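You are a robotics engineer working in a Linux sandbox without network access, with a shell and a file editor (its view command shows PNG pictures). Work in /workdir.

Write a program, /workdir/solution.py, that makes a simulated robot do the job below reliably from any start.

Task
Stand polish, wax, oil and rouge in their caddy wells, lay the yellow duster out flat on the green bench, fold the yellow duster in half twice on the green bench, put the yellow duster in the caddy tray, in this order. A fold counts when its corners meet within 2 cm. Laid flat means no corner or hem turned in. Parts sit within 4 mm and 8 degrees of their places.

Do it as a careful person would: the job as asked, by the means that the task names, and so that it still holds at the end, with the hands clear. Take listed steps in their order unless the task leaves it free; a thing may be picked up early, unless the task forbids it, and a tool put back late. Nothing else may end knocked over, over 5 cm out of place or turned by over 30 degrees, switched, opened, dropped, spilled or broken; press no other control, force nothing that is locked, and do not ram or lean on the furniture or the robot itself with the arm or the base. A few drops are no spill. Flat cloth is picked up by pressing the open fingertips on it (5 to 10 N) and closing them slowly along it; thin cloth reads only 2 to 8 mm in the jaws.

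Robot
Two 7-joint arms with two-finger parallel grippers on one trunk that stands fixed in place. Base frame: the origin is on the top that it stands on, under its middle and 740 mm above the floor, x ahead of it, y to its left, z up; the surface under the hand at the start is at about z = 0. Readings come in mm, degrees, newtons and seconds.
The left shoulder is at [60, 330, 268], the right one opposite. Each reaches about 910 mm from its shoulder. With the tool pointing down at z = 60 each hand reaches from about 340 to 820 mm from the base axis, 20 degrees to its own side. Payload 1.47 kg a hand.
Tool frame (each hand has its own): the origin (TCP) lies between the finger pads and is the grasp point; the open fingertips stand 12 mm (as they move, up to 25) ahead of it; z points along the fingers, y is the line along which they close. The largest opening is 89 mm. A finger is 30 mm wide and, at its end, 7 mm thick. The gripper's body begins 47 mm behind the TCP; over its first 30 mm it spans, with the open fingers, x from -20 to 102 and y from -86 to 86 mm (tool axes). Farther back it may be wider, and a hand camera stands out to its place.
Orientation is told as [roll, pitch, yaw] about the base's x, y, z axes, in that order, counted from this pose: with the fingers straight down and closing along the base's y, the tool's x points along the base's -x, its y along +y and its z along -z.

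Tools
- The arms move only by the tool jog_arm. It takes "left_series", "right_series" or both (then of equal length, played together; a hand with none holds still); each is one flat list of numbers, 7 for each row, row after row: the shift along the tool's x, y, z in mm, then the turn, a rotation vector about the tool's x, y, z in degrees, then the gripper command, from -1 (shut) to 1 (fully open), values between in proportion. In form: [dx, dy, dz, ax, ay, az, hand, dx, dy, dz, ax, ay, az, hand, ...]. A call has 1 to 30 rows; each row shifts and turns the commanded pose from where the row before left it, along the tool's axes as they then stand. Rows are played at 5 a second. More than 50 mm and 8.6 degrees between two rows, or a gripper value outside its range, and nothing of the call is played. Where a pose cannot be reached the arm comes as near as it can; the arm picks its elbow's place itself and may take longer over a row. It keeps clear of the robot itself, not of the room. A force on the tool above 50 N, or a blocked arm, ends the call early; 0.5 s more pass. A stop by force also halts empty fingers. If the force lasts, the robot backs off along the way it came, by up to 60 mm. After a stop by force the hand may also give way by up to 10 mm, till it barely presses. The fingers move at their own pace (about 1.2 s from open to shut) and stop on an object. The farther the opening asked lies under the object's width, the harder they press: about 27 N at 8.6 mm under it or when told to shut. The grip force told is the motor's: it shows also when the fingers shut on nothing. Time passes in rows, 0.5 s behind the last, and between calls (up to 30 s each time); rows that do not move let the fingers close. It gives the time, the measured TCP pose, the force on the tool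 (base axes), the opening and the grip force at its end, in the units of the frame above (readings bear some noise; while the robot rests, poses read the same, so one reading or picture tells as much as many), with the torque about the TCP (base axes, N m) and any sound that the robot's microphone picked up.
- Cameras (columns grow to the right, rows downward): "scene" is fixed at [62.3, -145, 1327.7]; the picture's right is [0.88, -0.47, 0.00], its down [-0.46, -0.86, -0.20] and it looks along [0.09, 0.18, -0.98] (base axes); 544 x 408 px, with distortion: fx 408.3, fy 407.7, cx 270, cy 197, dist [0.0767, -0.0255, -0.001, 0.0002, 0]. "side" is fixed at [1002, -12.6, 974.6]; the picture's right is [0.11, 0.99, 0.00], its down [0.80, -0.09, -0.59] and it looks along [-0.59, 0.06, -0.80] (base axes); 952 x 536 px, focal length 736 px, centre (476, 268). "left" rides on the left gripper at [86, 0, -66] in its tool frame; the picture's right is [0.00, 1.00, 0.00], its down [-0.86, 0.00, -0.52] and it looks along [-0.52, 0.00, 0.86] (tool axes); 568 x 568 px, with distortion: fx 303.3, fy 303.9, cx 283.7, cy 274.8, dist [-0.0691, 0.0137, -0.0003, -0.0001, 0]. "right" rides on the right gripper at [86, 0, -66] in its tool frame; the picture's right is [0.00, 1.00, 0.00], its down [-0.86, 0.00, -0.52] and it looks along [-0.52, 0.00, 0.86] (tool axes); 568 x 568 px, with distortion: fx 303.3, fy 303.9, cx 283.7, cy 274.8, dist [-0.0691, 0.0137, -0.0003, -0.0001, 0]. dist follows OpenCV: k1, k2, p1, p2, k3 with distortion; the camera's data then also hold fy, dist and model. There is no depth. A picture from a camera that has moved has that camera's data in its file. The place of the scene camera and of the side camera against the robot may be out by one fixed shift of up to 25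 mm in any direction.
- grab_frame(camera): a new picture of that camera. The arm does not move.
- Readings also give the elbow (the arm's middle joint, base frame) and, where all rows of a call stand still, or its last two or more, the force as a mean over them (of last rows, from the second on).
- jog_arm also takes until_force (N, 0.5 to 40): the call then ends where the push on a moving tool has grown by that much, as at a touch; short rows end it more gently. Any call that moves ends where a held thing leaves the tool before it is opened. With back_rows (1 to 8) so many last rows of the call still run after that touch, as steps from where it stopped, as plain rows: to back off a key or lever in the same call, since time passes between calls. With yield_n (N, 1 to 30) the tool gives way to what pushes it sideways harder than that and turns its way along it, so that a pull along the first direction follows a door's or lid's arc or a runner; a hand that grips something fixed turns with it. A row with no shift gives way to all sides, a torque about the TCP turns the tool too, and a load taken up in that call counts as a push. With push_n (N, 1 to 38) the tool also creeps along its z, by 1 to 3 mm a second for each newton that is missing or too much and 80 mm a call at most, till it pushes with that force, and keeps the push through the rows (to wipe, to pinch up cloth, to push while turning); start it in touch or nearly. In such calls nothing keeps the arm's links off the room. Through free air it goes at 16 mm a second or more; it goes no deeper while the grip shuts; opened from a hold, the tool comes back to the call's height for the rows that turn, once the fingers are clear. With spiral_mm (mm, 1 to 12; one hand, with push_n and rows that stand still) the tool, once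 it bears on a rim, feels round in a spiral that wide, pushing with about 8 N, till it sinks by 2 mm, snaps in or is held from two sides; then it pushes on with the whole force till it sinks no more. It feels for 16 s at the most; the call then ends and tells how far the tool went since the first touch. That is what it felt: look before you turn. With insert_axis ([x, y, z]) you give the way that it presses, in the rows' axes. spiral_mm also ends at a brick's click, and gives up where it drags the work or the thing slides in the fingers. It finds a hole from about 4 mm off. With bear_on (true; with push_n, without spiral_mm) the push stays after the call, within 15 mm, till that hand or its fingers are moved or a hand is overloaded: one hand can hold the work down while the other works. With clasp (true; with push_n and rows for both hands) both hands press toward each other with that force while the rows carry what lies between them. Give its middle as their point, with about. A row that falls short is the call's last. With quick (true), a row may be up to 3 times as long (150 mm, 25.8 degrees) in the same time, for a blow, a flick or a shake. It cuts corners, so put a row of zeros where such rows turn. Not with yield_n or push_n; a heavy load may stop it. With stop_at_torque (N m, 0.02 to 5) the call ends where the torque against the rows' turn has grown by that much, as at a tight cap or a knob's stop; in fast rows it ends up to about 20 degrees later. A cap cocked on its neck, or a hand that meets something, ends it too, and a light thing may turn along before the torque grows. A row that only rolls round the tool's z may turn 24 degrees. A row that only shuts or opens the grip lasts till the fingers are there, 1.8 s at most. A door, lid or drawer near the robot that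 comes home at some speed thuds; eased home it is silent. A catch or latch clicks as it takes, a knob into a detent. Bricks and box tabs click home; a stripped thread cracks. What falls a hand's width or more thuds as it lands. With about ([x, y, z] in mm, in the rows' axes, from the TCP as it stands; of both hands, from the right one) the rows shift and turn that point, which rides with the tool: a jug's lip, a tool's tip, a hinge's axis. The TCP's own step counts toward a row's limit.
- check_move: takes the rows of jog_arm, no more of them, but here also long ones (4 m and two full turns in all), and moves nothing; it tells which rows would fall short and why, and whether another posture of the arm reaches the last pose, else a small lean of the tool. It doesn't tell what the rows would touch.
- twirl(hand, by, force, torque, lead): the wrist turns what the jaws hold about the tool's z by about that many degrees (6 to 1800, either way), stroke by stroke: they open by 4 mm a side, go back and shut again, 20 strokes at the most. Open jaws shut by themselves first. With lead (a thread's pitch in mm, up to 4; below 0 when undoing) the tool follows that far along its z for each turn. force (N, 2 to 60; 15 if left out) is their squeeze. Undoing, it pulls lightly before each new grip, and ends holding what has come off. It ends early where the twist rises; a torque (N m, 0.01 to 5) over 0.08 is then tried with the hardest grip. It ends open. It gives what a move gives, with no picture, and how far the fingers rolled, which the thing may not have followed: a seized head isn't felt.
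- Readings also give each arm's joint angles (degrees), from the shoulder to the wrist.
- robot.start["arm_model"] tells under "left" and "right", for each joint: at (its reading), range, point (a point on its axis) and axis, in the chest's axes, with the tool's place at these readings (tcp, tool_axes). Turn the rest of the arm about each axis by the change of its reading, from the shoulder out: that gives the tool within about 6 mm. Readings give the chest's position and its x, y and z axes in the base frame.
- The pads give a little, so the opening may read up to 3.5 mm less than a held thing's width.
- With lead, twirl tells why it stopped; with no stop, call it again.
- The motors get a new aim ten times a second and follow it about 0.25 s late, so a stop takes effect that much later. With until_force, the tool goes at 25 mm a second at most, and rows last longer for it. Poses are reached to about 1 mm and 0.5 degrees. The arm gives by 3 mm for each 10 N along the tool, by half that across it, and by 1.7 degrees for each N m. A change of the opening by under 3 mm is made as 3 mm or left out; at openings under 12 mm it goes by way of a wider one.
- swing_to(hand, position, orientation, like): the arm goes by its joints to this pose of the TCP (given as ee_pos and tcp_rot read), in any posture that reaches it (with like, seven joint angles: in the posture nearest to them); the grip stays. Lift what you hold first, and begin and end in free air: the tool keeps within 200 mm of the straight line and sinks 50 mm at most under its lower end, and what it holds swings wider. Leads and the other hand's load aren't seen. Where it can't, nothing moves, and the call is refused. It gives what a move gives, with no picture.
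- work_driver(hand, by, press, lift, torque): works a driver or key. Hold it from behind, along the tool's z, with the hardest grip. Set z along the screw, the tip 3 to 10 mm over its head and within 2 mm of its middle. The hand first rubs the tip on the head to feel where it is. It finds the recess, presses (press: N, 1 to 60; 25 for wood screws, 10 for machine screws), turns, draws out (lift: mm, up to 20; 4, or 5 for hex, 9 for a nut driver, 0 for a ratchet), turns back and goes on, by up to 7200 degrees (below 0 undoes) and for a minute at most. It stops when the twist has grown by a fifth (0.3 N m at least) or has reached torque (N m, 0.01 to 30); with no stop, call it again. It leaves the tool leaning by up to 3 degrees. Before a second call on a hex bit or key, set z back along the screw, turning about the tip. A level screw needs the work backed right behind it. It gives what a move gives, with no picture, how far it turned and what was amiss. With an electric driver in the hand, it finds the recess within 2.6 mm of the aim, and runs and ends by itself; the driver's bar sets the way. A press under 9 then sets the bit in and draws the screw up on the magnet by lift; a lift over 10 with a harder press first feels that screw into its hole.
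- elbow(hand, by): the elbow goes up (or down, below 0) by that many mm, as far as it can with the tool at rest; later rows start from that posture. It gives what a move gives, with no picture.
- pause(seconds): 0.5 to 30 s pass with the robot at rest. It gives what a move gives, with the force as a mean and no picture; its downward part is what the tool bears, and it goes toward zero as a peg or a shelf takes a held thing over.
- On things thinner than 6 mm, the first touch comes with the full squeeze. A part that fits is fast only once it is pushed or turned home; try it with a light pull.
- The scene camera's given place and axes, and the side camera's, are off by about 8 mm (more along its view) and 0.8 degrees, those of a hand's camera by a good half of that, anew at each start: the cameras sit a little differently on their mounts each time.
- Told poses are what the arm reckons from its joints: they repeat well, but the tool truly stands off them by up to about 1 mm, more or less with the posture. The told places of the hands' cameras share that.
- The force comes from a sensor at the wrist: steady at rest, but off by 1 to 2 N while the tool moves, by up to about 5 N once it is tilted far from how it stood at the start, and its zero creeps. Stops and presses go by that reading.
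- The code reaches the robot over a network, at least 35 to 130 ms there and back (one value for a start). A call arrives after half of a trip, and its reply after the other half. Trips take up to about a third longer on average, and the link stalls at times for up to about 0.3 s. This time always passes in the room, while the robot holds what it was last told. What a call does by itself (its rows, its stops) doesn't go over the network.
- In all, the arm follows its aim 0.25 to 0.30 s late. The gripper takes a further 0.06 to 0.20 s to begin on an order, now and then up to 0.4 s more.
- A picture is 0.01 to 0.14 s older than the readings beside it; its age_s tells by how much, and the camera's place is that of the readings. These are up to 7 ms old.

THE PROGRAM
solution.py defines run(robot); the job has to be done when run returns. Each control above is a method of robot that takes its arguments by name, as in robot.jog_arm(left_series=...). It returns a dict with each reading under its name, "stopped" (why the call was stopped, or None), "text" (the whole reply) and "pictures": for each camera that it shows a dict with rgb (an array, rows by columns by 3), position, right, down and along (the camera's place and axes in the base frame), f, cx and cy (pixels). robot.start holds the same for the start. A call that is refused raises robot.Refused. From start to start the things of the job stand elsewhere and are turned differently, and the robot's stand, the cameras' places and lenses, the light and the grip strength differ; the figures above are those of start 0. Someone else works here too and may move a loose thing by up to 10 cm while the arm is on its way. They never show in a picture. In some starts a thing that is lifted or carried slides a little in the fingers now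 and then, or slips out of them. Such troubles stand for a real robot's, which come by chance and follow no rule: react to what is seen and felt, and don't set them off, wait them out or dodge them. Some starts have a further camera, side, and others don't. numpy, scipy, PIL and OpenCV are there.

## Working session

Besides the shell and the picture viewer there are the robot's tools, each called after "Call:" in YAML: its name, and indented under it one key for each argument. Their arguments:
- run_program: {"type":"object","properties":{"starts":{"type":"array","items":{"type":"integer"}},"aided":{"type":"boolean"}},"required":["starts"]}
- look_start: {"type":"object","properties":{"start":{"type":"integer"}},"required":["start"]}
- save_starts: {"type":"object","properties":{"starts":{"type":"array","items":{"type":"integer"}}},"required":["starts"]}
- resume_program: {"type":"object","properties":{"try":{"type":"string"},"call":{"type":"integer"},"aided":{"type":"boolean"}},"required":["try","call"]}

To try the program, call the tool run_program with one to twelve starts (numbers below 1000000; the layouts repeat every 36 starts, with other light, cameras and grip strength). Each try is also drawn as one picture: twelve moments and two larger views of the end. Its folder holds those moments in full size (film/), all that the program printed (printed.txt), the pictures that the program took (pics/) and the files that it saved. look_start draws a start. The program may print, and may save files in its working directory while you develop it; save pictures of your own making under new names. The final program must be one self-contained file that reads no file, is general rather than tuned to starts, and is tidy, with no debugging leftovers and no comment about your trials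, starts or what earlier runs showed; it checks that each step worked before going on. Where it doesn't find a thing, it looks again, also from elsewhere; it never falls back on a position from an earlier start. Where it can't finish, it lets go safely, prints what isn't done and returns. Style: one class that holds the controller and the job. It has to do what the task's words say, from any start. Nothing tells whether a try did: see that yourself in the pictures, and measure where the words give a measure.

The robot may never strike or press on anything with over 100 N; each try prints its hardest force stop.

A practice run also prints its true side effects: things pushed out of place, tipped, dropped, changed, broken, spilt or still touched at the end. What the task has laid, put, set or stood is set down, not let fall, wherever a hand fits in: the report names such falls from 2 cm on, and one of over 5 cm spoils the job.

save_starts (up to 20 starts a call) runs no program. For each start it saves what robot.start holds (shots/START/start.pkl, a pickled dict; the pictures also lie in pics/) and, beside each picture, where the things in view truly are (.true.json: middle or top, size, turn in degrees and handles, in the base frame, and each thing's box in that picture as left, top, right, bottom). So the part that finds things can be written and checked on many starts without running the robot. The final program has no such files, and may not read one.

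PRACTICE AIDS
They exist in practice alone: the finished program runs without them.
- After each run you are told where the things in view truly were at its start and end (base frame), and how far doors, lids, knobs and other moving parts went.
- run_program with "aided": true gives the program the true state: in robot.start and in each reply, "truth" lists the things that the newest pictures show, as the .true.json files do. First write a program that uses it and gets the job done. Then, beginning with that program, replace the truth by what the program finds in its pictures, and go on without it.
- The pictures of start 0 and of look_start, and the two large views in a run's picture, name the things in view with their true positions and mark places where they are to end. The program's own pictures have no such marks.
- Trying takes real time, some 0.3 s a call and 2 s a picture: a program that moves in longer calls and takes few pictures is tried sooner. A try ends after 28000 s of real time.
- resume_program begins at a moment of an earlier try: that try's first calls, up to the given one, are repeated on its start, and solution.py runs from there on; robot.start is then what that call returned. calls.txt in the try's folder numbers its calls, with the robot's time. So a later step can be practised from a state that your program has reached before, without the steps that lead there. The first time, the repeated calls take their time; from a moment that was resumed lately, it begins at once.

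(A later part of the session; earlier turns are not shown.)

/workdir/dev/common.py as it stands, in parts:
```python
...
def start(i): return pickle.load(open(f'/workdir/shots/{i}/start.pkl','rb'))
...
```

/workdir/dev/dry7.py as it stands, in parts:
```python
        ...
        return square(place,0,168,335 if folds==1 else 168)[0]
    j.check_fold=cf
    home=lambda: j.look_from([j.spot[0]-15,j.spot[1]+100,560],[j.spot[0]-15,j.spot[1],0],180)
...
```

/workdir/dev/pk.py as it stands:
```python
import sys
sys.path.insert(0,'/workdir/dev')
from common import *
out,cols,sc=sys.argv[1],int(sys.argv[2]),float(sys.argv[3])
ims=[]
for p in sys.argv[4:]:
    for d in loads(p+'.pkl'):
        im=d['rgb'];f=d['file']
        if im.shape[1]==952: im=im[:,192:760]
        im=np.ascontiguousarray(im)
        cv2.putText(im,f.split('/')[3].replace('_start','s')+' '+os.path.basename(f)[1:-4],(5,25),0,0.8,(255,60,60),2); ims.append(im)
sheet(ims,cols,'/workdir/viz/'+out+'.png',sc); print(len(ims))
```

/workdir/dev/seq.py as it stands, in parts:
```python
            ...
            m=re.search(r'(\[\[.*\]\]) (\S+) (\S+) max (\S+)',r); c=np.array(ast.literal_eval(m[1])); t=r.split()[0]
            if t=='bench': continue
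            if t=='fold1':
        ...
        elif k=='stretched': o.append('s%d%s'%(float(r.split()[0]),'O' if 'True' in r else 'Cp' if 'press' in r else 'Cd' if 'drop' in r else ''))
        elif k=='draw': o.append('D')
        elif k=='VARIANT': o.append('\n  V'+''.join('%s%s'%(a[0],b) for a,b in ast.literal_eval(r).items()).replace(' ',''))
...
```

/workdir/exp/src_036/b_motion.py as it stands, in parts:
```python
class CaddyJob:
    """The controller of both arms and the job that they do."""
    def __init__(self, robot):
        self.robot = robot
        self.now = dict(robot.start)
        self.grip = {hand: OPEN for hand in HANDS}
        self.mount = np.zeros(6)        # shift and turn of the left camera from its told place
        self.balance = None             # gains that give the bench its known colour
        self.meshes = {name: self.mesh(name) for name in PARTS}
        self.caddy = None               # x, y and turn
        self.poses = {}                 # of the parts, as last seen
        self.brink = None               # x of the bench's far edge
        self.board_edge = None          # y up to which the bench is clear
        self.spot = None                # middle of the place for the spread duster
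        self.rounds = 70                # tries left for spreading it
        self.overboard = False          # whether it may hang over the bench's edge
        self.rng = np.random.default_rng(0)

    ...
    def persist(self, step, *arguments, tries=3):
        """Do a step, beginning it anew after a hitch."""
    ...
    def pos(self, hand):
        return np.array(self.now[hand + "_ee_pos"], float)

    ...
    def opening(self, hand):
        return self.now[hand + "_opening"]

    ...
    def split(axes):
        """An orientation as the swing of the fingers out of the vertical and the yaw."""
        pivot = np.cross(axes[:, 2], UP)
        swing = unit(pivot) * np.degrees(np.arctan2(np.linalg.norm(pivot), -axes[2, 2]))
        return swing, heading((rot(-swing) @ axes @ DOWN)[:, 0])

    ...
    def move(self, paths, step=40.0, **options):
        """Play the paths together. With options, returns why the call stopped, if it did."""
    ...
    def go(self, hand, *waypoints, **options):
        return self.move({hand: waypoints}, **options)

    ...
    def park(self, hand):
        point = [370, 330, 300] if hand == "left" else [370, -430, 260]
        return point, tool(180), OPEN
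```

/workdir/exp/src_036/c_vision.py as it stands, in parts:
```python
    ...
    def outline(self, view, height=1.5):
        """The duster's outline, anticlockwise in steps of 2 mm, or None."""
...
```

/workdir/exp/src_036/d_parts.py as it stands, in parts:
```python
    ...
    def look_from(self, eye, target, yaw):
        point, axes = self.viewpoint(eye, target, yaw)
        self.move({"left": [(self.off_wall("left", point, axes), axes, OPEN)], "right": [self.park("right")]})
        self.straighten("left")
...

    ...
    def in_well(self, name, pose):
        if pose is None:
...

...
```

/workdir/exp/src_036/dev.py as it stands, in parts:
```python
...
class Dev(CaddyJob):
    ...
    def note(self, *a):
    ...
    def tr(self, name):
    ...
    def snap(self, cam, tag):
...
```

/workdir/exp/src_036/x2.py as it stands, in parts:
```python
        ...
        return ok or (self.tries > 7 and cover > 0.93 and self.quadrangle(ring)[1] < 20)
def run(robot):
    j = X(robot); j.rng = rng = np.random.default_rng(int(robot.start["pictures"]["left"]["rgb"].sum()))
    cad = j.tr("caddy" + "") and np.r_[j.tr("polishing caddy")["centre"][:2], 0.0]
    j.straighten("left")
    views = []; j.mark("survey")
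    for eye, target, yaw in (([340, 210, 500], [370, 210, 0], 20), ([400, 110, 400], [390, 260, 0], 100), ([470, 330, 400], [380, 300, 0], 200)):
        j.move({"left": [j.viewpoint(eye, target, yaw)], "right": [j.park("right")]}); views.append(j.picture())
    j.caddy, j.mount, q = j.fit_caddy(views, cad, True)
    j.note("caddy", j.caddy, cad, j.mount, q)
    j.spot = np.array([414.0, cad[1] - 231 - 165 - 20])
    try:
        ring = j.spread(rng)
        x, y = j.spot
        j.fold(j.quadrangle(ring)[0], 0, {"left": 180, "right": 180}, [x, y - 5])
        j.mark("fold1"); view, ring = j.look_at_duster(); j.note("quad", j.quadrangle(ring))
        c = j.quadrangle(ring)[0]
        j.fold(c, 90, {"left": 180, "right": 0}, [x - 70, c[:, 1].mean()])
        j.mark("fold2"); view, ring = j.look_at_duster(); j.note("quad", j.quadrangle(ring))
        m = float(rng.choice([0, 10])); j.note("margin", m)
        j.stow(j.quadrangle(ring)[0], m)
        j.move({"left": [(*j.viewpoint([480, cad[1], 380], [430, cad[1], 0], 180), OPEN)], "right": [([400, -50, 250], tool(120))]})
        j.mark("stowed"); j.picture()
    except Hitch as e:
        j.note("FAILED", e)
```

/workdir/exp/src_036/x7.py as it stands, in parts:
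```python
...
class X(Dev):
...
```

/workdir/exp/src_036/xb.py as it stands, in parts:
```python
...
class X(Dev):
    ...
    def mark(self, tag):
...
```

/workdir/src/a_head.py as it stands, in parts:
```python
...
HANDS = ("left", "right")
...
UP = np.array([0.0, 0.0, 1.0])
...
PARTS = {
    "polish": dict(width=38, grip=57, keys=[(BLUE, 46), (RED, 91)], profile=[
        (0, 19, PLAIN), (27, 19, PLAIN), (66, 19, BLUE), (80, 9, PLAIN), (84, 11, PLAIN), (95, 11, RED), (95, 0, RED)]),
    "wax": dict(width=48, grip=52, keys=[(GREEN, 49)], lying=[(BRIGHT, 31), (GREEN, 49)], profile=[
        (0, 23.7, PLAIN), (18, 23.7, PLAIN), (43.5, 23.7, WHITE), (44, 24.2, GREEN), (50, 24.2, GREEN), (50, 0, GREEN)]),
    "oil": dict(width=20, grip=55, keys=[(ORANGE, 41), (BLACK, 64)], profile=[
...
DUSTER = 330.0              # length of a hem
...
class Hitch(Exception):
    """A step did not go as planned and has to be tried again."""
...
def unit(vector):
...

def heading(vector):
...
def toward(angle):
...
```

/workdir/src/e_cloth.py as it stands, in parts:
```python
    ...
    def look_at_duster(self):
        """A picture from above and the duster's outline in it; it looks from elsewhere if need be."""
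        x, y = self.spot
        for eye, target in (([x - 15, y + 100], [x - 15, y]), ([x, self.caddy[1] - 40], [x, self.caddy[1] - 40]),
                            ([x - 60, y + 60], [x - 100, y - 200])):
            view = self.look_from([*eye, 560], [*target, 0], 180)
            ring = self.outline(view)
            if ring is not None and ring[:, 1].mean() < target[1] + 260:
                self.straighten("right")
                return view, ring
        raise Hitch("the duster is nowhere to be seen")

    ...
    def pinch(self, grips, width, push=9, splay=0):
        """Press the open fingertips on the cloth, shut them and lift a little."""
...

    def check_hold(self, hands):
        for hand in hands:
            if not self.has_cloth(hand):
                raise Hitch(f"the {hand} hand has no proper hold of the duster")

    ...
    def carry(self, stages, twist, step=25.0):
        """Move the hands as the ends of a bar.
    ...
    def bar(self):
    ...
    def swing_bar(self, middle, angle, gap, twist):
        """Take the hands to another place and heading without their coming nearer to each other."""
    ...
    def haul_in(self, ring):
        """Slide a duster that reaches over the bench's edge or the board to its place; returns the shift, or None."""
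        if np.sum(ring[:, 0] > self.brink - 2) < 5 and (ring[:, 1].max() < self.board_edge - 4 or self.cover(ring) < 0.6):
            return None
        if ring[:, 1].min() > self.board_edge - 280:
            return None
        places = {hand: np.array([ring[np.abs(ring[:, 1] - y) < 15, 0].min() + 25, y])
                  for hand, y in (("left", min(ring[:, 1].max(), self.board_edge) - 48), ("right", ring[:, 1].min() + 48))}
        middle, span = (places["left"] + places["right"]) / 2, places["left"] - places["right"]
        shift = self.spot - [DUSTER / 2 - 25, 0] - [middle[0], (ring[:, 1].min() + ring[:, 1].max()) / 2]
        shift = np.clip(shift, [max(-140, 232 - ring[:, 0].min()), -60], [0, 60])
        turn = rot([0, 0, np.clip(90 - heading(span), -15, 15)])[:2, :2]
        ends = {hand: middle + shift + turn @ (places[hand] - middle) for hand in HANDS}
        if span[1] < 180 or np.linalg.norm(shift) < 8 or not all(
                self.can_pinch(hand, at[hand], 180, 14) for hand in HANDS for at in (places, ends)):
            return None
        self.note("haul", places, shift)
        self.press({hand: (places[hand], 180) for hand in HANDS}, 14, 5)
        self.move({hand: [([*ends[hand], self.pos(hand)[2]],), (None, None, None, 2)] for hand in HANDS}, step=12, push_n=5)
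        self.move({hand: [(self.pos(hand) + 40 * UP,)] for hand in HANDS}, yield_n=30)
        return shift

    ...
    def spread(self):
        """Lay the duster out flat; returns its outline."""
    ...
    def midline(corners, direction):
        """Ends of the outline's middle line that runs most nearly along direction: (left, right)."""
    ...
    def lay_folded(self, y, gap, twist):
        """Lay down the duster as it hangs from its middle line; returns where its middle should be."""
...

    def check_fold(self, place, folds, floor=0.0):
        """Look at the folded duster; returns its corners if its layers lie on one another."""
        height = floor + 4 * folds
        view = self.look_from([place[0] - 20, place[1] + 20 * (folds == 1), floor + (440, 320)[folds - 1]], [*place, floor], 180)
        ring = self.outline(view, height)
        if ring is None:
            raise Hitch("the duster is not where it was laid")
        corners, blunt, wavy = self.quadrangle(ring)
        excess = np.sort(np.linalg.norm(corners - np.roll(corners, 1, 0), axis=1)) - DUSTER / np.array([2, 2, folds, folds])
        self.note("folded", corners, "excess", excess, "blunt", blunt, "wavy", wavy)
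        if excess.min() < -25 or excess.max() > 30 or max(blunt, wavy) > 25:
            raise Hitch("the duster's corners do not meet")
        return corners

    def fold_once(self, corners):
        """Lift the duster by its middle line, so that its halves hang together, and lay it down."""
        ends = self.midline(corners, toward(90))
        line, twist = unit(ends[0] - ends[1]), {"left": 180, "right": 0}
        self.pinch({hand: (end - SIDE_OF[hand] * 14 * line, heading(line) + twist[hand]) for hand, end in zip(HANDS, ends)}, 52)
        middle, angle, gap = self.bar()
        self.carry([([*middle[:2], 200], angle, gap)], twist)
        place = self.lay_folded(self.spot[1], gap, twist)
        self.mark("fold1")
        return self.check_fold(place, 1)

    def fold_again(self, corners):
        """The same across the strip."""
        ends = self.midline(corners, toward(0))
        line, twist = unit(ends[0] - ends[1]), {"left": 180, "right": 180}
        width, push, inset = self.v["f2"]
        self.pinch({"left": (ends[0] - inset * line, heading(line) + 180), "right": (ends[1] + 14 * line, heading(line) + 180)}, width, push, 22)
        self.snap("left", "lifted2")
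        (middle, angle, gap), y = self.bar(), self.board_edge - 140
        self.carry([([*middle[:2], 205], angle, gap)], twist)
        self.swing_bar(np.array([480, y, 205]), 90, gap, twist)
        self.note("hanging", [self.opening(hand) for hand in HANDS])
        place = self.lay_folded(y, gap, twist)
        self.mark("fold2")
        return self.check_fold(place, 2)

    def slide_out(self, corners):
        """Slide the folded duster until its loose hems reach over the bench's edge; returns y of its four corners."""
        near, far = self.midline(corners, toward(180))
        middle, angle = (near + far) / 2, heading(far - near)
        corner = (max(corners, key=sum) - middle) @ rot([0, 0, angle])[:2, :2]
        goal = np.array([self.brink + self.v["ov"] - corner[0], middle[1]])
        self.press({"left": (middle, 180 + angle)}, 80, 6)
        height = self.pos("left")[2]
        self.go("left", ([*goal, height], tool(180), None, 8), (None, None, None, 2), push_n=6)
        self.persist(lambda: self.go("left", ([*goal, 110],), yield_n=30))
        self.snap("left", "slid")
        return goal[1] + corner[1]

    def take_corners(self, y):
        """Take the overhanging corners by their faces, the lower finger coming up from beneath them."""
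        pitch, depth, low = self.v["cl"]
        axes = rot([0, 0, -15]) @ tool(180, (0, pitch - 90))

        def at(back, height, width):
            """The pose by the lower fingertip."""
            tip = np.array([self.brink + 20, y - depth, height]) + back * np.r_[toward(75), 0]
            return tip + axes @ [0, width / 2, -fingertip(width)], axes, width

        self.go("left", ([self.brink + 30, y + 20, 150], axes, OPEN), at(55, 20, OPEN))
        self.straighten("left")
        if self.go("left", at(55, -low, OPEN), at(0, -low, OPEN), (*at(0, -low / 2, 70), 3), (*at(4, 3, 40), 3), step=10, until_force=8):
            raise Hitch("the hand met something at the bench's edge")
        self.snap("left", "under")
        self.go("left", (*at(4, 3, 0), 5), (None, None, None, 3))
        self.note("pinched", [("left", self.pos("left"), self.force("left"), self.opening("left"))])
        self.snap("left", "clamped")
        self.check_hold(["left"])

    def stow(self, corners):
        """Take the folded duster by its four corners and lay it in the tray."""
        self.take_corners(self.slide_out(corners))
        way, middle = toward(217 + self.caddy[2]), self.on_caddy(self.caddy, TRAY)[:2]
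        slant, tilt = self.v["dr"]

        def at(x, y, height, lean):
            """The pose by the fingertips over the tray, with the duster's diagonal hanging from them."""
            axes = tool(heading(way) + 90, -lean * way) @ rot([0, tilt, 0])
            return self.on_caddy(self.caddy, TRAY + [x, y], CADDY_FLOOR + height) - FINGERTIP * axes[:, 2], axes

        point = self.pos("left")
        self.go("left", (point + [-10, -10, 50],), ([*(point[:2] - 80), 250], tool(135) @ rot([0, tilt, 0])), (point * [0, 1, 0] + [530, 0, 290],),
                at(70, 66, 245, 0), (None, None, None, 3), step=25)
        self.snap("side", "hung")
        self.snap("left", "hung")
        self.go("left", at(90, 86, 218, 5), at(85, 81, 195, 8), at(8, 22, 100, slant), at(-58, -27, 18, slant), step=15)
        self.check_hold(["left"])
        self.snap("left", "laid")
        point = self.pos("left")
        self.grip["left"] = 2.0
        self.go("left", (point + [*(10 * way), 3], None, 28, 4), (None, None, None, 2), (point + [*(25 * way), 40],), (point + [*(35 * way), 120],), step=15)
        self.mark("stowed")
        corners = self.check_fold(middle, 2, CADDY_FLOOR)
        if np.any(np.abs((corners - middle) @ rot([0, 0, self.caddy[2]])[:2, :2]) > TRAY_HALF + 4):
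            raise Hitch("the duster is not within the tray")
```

View /workdir/viz/a.png

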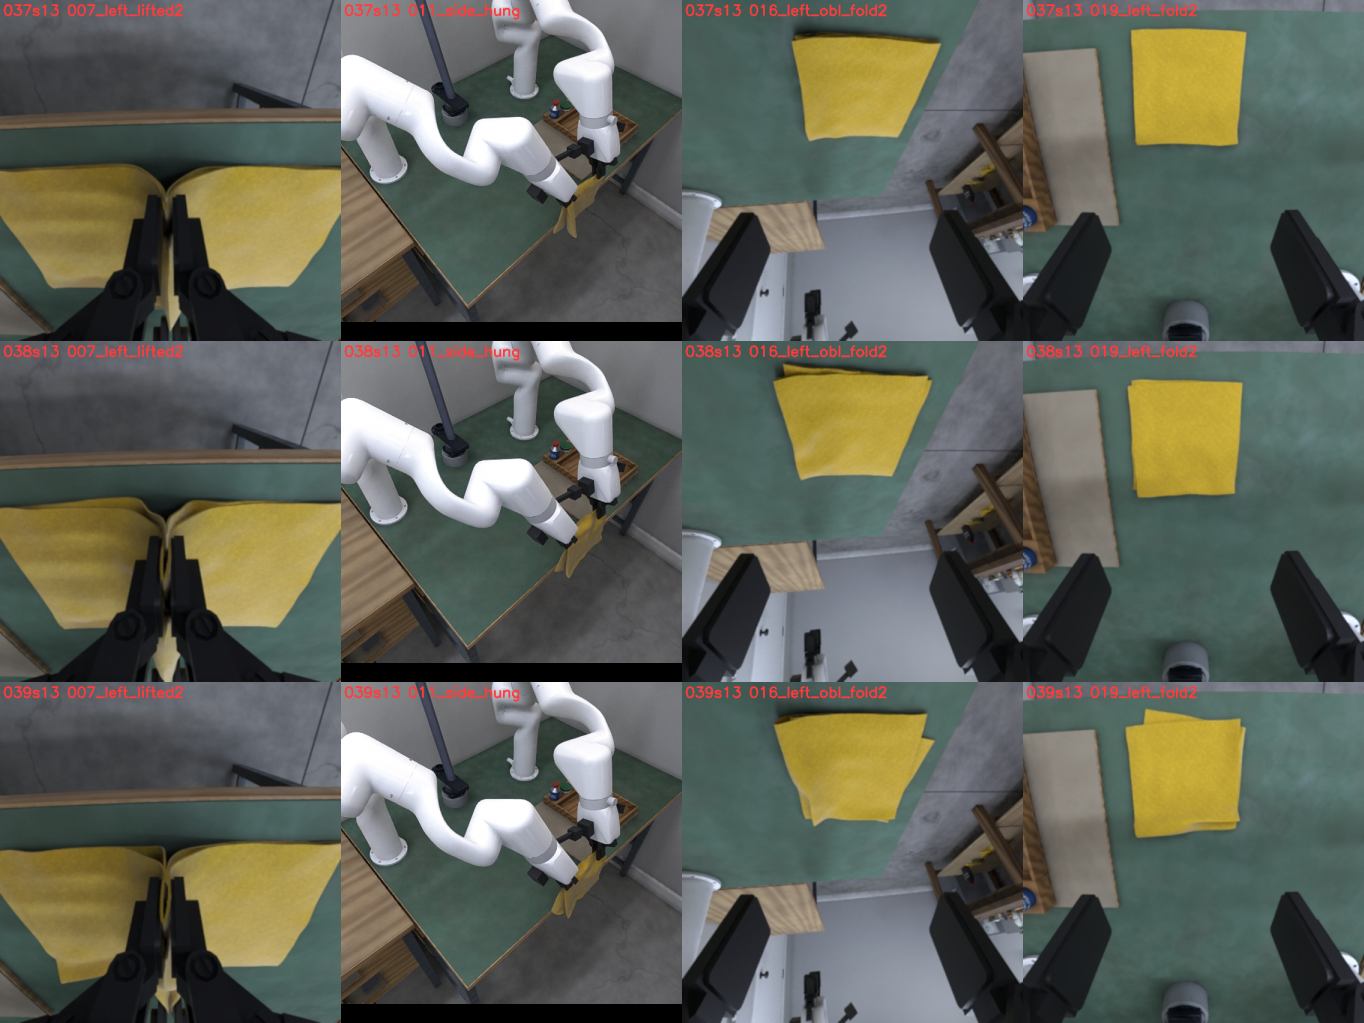

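```bash
cd /workdir; grep -h -A1 "TRUE fold1" runs/025_start*/log.txt | grep -v "^--" | cut -c1-190 | sed 's/folded \[\[.*\]\] //' | head -40; cat src/c2_parts.py | head -20; grep -n "def " src/c2_parts.py
```

```text
[234 546s 1409r] TRUE fold1 [[570, 87, 1], [571, 85, 3], [566, -250, 13], [566, -245, 10]] 13.0 52.0 max 337.2
[234 546s 1409r] excess [1.9, 3.2, 3.2, 5.4] blunt 3.2 wavy 5.7
[321 722s 2037r] TRUE fold1 [[568, 85, 1], [568, 82, 3], [567, -252, 2], [568, -249, 1]] 8.0 50.0 max 337.0
[321 722s 2037r] excess [1.3, 4.3, 5.0, 5.2] blunt 4.0 wavy 5.7
[321 764s 2092r] TRUE fold1 [[567, -248, 1], [566, 86, 1], [567, 87, 2], [567, -238, 3]] 16.0 51.0 max 335.0
[321 764s 2093r] excess [0.8, 2.9, 3.2, 4.6] blunt 4.7 wavy 4.8
[184 429s 1082r] TRUE fold1 [[567, -252, 2], [568, 83, 3], [570, 86, 1], [567, -249, 1]] 8.0 50.0 max 338.0
[184 429s 1082r] excess [1.4, 2.1, 3.6, 5.9] blunt 3.7 wavy 5.8
[280 632s 1599r] TRUE fold1 [[569, -300, 1], [569, -298, 3], [571, 37, 5], [569, 32, 1]] 9.0 52.0 max 337.0
[280 632s 1599r] excess [1.9, 2.8, 4.3, 6.2] blunt 3.4 wavy 6.1
[250 577s 1512r] TRUE fold1 [[568, -249, 6], [568, -247, 1], [566, 88, 1], [566, 85, 7]] 9.0 51.0 max 337.0
[250 577s 1512r] excess [0.7, 2.0, 6.0, 7.8] blunt 3.1 wavy 5.6
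[407 982s 2240r] TRUE fold1 [[567, -251, 5], [568, 81, 3], [572, 85, 1], [566, -247, 1]] 13.0 51.0 max 336.1
[407 982s 2240r] excess [1.3, 2.5, 4.6, 6.9] blunt 4.2 wavy 3.5
[224 526s 1339r] TRUE fold1 [[568, -248, 1], [569, -241, 3], [569, 88, 4], [567, 85, 1]] 24.0 50.0 max 336.0
[224 526s 1339r] excess [-1.7, 2.1, 5.6, 8.1] blunt 8.0 wavy 6.8
[265 653s 1947r] TRUE fold1 [[569, 33, 1], [565, -300, 9], [560, -305, 8], [570, 27, 3]] 10.0 51.0 max 338.2
[265 653s 1947r] excess [-0.1, 1.8, 8.4, 8.8] blunt 8.3 wavy 5.3
[335 783s 1962r] TRUE fold1 [[568, -247, 5], [564, 87, 2], [561, 92, 1], [568, -245, 3]] 15.0 52.0 max 339.1
[335 783s 1962r] excess [-1.5, 2.2, 5.7, 8.6] blunt 6.3 wavy 5.9
    # ---------------------------------------------------------------- seeing the parts

    @staticmethod
    def paints(colours):
        """How well the colours match each paint, from 0 to 1, along a new first axis."""
        red, green, blue = np.moveaxis(colours, -1, 0)
        warm, cool = (red + 2) / (green + 2), (blue + 2) / (green + 2)
        grey = ramp(warm, 0.68, 0.78) * ramp(warm, 1.1, 1.0) * ramp(cool, 1.25, 1.12)
        lush = 2.2 * green - red - 1.2 * blue
        lit = np.maximum(ramp(lush, 48, 62), ramp(lush / (green + 20), 0.52, 0.62)) * ramp(cool, 0.5, 0.6)
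        sheen = ramp(green, 70, 90) * ramp(warm, 0.84, 0.79) * ramp(cool, 0.92, 0.96) * ramp(cool, 1.2, 1.1)
        shaded = ramp(green, 58, 46) * ramp(warm, 0.96, 0.88) * ramp(cool, 0.7, 0.62)
        return np.array([
            0 * red,
            ramp(cool, 1.05, 1.25) * ramp(warm, 0.9, 0.8),
            ramp(warm, 1.2, 1.5) * ramp(cool, 0.6, 0.72),
            np.max([lit, sheen, shaded], 0),
            ramp(warm, 1.17, 1.27) * ramp(cool, 0.66, 0.56),
            grey * ramp(cool, 0.85, 0.93) * ramp(green, 80, 55),
            grey * ramp(cool, 0.7, 0.78) * ramp(green, 50, 70),
4:    def paints(colours):
24:    def mesh(name):
39:    def surface(self, name, pose):
42:    def borders(self, view, name, pose):
61:    def find_borders(self, views, name, pose, reach):
63:        def contrast(inner, outer):
76:    def match(self, views, name, pose, reach=1):
82:    def fit_part(self, views, name, pose, spread=(20, 20, 8, 14, 14, 20), reaches=(12, 8, 5, 3, 2), frame=np.eye(3)):
86:        def moved(values):
90:        def misfit(values):
103:    def key_places(self, views, name, lying):
117:    def find_part(self, views, name):
```

```bash
cd /workdir; python3 - <<'E'
s=open('src/e_cloth.py').read()
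a=s.index("    def check_fold"); b=s.index("    def fold_once")
s=s[:a]+'''    def check_fold(self, place, folds, floor=0.0):
        """Look at the folded duster; returns its corners and by how much its layers stray past what is neat."""
        view = self.look_from([place[0] - 20, place[1] + 20 * (folds == 1), floor + (440, 320)[folds - 1]], [*place, floor], 180)
        ring = self.outline(view, floor + 4 * folds)
        if ring is None:
            raise Hitch("the duster is not where it was laid")
        corners, blunt, wavy = self.quadrangle(ring)
        excess = np.sort(np.linalg.norm(corners - np.roll(corners, 1, 0), axis=1)) - DUSTER / np.array([2, 2, folds, folds])
        self.note("folded", corners, "excess", excess, "blunt", blunt, "wavy", wavy)
        self.untidy = max(-5 - excess.min(), excess.max() - (14, 9)[folds - 1], blunt - 13, wavy - 11)
        if self.untidy > np.interp(self.rounds, (8, 35), (25, 0)):
            raise Hitch("the duster's corners do not meet")
        return corners

'''.replace("; returns its corners and by how much its layers stray past what is neat.","; returns its corners if its layers lie on one another.")+s[b:]
a=s.index("    def fold_again"); b=s.index("    def slide_out")
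s=s[:a]+'''    def unpinch(self, width):
        """Set a freshly pinched ridge down again and smooth it out."""
        self.move({hand: [(self.pos(hand) - 33 * UP,)] for hand in HANDS}, step=5, until_force=6)
        self.grip.update(dict.fromkeys(HANDS, 2.0))
        self.move({hand: [(None, None, None, 3), (None, None, width, 12), (None, None, None, 2)] for hand in HANDS}, push_n=10)
        self.persist(lambda: self.move({hand: [([*self.pos(hand)[:2], 130],)] for hand in HANDS}, yield_n=30))

    def fold_again(self, corners):
        """The same across the strip, once the jaws at its open side read both layers."""
        twist = {"left": 180, "right": 180}
        for tries_left in range(3, -1, -1):
            ends = self.midline(corners, toward(0))
            line, (width, push, inset) = unit(ends[0] - ends[1]), self.f2()
            self.pinch({"left": (ends[0] - inset * line, heading(line) + 180), "right": (ends[1] + 14 * line, heading(line) + 180)}, width, push, 22)
            self.snap("left", "lifted2")
            if 4.4 < self.opening("left") < 6.6 or not tries_left:
                break
            self.unpinch(width)
            self.mark("fold1")
            corners = self.check_fold(corners.mean(0), 1)
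        (middle, angle, gap), y = self.bar(), self.board_edge - 140
        self.carry([([*middle[:2], 205], angle, gap)], twist)
        self.swing_bar(np.array([480, y, 205]), 90, gap, twist)
        self.note("hanging", [self.opening(hand) for hand in HANDS])
        place = self.lay_folded(y, gap, twist)
        self.mark("fold2")
        return self.check_fold(place, 2)

    # ---------------------------------------------------------------- putting it in the tray

'''+s[b:]
s=s.replace('''            raise Hitch("the hand met something at the bench's edge")''','''            self.go("left", (self.pos("left") + [30, 30, 0],), step=10, yield_n=10)
            raise Hitch("the hand met something at the bench's edge")''')
s=s.replace('''        raise Hitch("the duster is nowhere to be seen")''','''        self.rounds -= 15
        raise Hitch("the duster is nowhere to be seen")''')
s=s.replace('''        self.take_corners(self.slide_out(corners))
''','''        self.take_corners(self.slide_out(corners))
''')
s+='''
    # ---------------------------------------------------------------- the job

    def see_to_duster(self):
        """Spread, fold and stow the duster, beginning anew whenever a step comes out badly."""
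        self.persist(self.measure_bench)
        while True:
            corners = self.quadrangle(self.spread())[0]
            self.note("FLAT")
            try:
                return self.stow(self.fold_again(self.fold_once(corners)))
            except Hitch as hitch:
                self.note("CYCLE HITCH", hitch)
                self.persist(self.let_go)

    def work(self):
        """Do the job; returns what is left undone."""
        undone = []
        try:
            self.persist(self.fill_wells)
            self.see_to_duster()
            if self.untidy > 0:
                undone.append("the duster is in the tray, but its corners may not meet")
        except Hitch as hitch:
            undone.append(f"the duster is not folded in the tray: {hitch}")
        try:
            self.persist(self.let_go)
            poses = self.persist(self.find_parts, PARTS)
            undone += [f"the {name} is not in its well" for name in PARTS if not self.in_well(name, poses.get(name))]
            self.move({hand: [self.park(hand)] for hand in HANDS})
        except Hitch as hitch:
            undone.append(f"the parts could not be checked: {hitch}")
        return undone
'''
open('src/e_cloth.py','w').write(s)
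s=open('src/a_head.py').read()
s=s.replace('''        self.rng =''','''        self.untidy = 0.0               # how far its layers were last seen to stray past what is neat
        self.splay = 0                  # of the right hand away from the left one, while both have it
        self.rng =''')
open('src/a_head.py','w').write(s)
open('src/f_run.py','w').write('''

def run(robot):
    undone = CaddyJob(robot).work()
    print("Not done: " + "; ".join(undone) if undone else "The job is done.")
''')
s=open('src/xb.py').read()
a=s.index("    def check_fold")
s=s[:a]+'''    def f2(self):
        v = self.v["f2"]; v = v if isinstance(v, tuple) else v.pop(0) if self.v.get("seq") else v[self.rng.integers(len(v))]
        self.note("F2", v); return v
    def check_fold(self, place, folds, floor=0.0):
        tag = self.tag
        if folds == 2:
            self.tag = "obl_" + tag; c = np.add(place, [-84, -84] if floor else [84, 84])
            try: self.look_from([c[0] + (60 if floor else -15), c[1] + (20 if floor else 60), floor + 175], [*c, floor], 180 if floor else 230)
            except Hitch as e: self.note("obl", e)
            self.tag = tag
        try: return Dev.check_fold(self, place, folds, floor)
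        except Hitch as e:
            t = self.tr("duster"); c = np.array(t["own_corners"]) if t else None
            if folds == 2 and not floor and t and np.linalg.norm(c - c[:, None], axis=2).max() < 36 and hasattr(self, "last"):
                self.note("HITCH", "ignored", e); return self.last
            raise
    def quadrangle(self, ring):
        r = Dev.quadrangle(ring); self.last = r[0]; return r
'''
open('src/xb.py','w').write(s)
E
./build.sh a_head b_motion c_vision c2_parts d_parts e_cloth dev xb xs xr
cat > exp/queue.txt <<'E'
f2=[(50,19,4),(78,8,14),(60,10,12),(60,10,12)],seq=1
E
```

```text
(no output)
```

Call:
resume_program:
  try: "025_start13"
  call: 184
  aided: true

```text
start 13: the program ran to its end; ended at 465 s after 13 calls; force stops 0; side effects: none; picture: runs/040_start13/film.png
truly, at the start (base frame, mm): small oil bottle middle [512.0, 170.0, 53.0], turned 90.0 degrees; brass polish bottle middle [366.0, 156.0, 57.0], turned -159.0 degrees; wax tin middle [533.0, 103.0, 30.0], turned -108.0 degrees; red rouge bar middle [438.0, 134.0, 44.0], turned -45.0 degrees; yellow duster middle [378.0, -71.0, 21.0], its own corners [[414.0, -21.0, 2.0], [493.0, -63.0, 1.0], [342.0, -51.0, 44.0], [289.0, -4.0, 1.0]], 22% lying open; green bench top [200.0, 195.0, 0.0], turned -90.0 degrees; caddy tray top [429.0, 351.0, 14.0], turned 90.0 degrees; oak polishing caddy middle [400.0, 351.0, 25.0], turned 90.0 degrees; polishing board middle [400.0, 295.0, 5.0], turned 90.0 degrees
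truly, at the end (base frame, mm): small oil bottle middle [291.0, 381.0, 58.0], turned -166.0 degrees; brass polish bottle middle [290.0, 266.0, 62.0], turned -9.0 degrees; wax tin middle [292.0, 328.0, 39.0], turned 55.0 degrees; red rouge bar middle [292.0, 436.0, 49.0], turned 90.0 degrees; yellow duster middle [496.0, -80.0, 3.0], its own corners [[577.0, -238.0, 3.0], [576.0, 74.0, 3.0], [577.0, 76.0, 1.0], [576.0, -237.0, 1.0]], 49% lying open; green bench top [200.0, 195.0, 0.0], turned -90.0 degrees; caddy tray top [429.0, 351.0, 14.0], turned 90.0 degrees
```

```bash
cd /workdir; for r in 040; do cut -c1-220 runs/${r}_start13/log.txt; done; python3 dev/pk.py a 5 0.55 '040_start13/p*'
```

```text
[0 430s 0r] VARIANT {'f2': [[50, 19, 4], [78, 8, 14], [60, 10, 12], [60, 10, 12]], 'ov': 41, 'cl': [27, 40, 50], 'dr': [15, 28], 'stop': 0, 'seq': 1}
[0 430s 0r] F2 [50, 19, 4]
[5 447s 73r] pinched [['left', [568.4, -86.0, 27.0], [-0.8, 1.7, 18.9], 3.2], ['right', [420.3, -76.4, 29.2], [-0.9, 1.5, 20.3], 4.3]]
[6 448s 79r] lifted [2.9, 4.0]
[7 448s 81r] snap lifted2 [[571, -233, 3], [577, 59, 3], [578, 62, 1], [571, -232, 1]] 40.0 0.4
[10 460s 132r] AGAIN <lambda> stopped in row 3 (left hand): the held thing left the tool; the commanded pose is now the measured one
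[13 464s 138r] TRUE fold1 [[577, -238, 3], [576, 74, 3], [577, 76, 1], [576, -237, 1]] 21.0 49.0 max 314.0
[13 464s 138r] folded [[407.7, -241.0], [575.3, -237.4], [575.6, 74.8], [409.0, 80.5]] excess [1.7, 2.7, -17.7, -8.5] blunt 3.4 wavy 2.9
[13 464s 138r] CYCLE HITCH the duster's corners do not meet
2
```

View /workdir/viz/a.png

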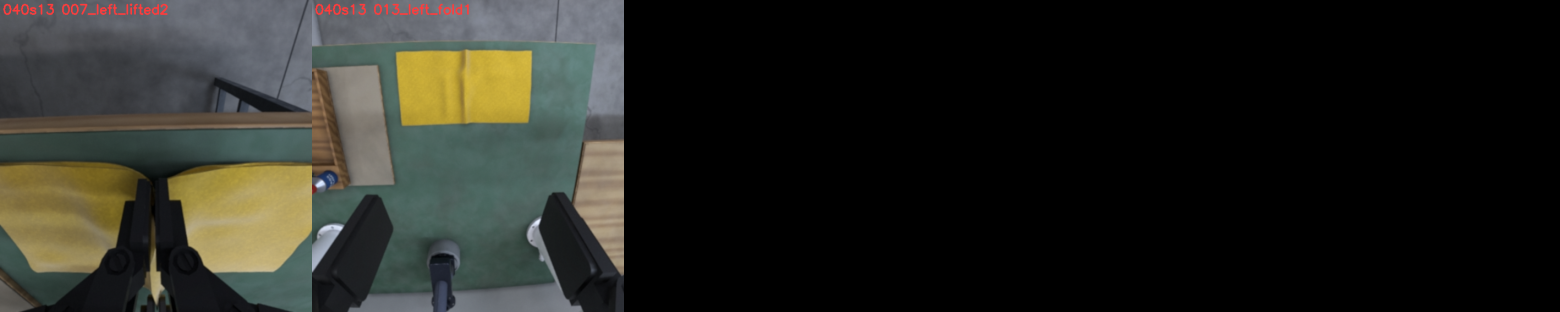

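```bash
cd /workdir; python3 - <<'E'
s=open('src/e_cloth.py').read()
s=s.replace('''    def unpinch(self, width):''','''    def unpinch(self):''').replace("self.unpinch(width)","self.unpinch()")
s=s.replace('''(None, None, width, 12), (None, None, None, 2)] for hand in HANDS}, push_n=10)
        self.persist(lambda: self.move({hand: [([*self.pos(hand)[:2], 130],)] for hand in HANDS}, yield_n=30))''','''(None, None, 85, 18), (None, None, None, 2)] for hand in HANDS}, push_n=9)
        self.persist(self.lift_off, HANDS)''')
s=s.replace('''        self.persist(lambda: self.go("left", ([*goal, 110],), yield_n=30))''','''        self.persist(self.lift_off, ["left"])''')
s=s.replace('''        self.move({hand: [(self.pos(hand) + 40 * UP,)] for hand in HANDS}, yield_n=30)
        return shift''','''        self.persist(self.lift_off, HANDS)
        return shift''')
s=s.replace('''    def check_hold(self, hands):''','''    def lift_off(self, hands):
        self.move({hand: [([*self.pos(hand)[:2], 90],)] for hand in hands}, yield_n=30)

    def check_hold(self, hands):''')
open('src/e_cloth.py','w').write(s)
open('src/x8.py','w').write('''def run(robot):
    j = X(robot); j.rng = rng = np.random.default_rng(int(robot.start["pictures"]["left"]["rgb"].sum())); j.limit = 3000
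    j.v = dict(f2=[(57, 10, 12), (60, 10, 12), (60, 10, 12), (63, 10, 12)], ov=41, cl=(27, 40, 50), dr=(15, 28))
    try: j.note("MISSING", j.persist(j.fill_wells))
    except Hitch as e: j.note("FAILED", e)
    try:
        while True:
            j.rounds = 70
            try: j.see_to_duster(); j.note("STOWED")
            except Hitch as e: j.note("FAILED", e); break
    except TimeUp: pass
''')
s=open('dev/seq.py').read()
s=s.replace("        elif k=='draw'","        elif k=='F2': o.append('\\n    F2'+r.replace(' ',''))\n        elif k=='lifted' and len(o)>1 and 'F2[' in o[-2]: o.append(r.replace(' ',''))\n        elif k=='folded': o.append('['+r.split('excess ')[1].replace(' ','').replace('blunt','b').replace('wavy','w'))\n        elif k=='draw'")
s=s.replace("            if t=='bench': continue","            if t=='bench' or t.startswith('obl'): continue")
open('dev/seq.py','w').write(s)
E
./build.sh a_head b_motion c_vision c2_parts d_parts e_cloth dev xb x8; cd dev; sed -i 's/j.check_fold=cf/j.check_fold=cf; j.f2=lambda:(60,10,12); j.unpinch=lambda:None/' dry7.py; python3 dry7.py 2>&1 | grep -v "^left$\|^near$"
```

```text
(no output)
```

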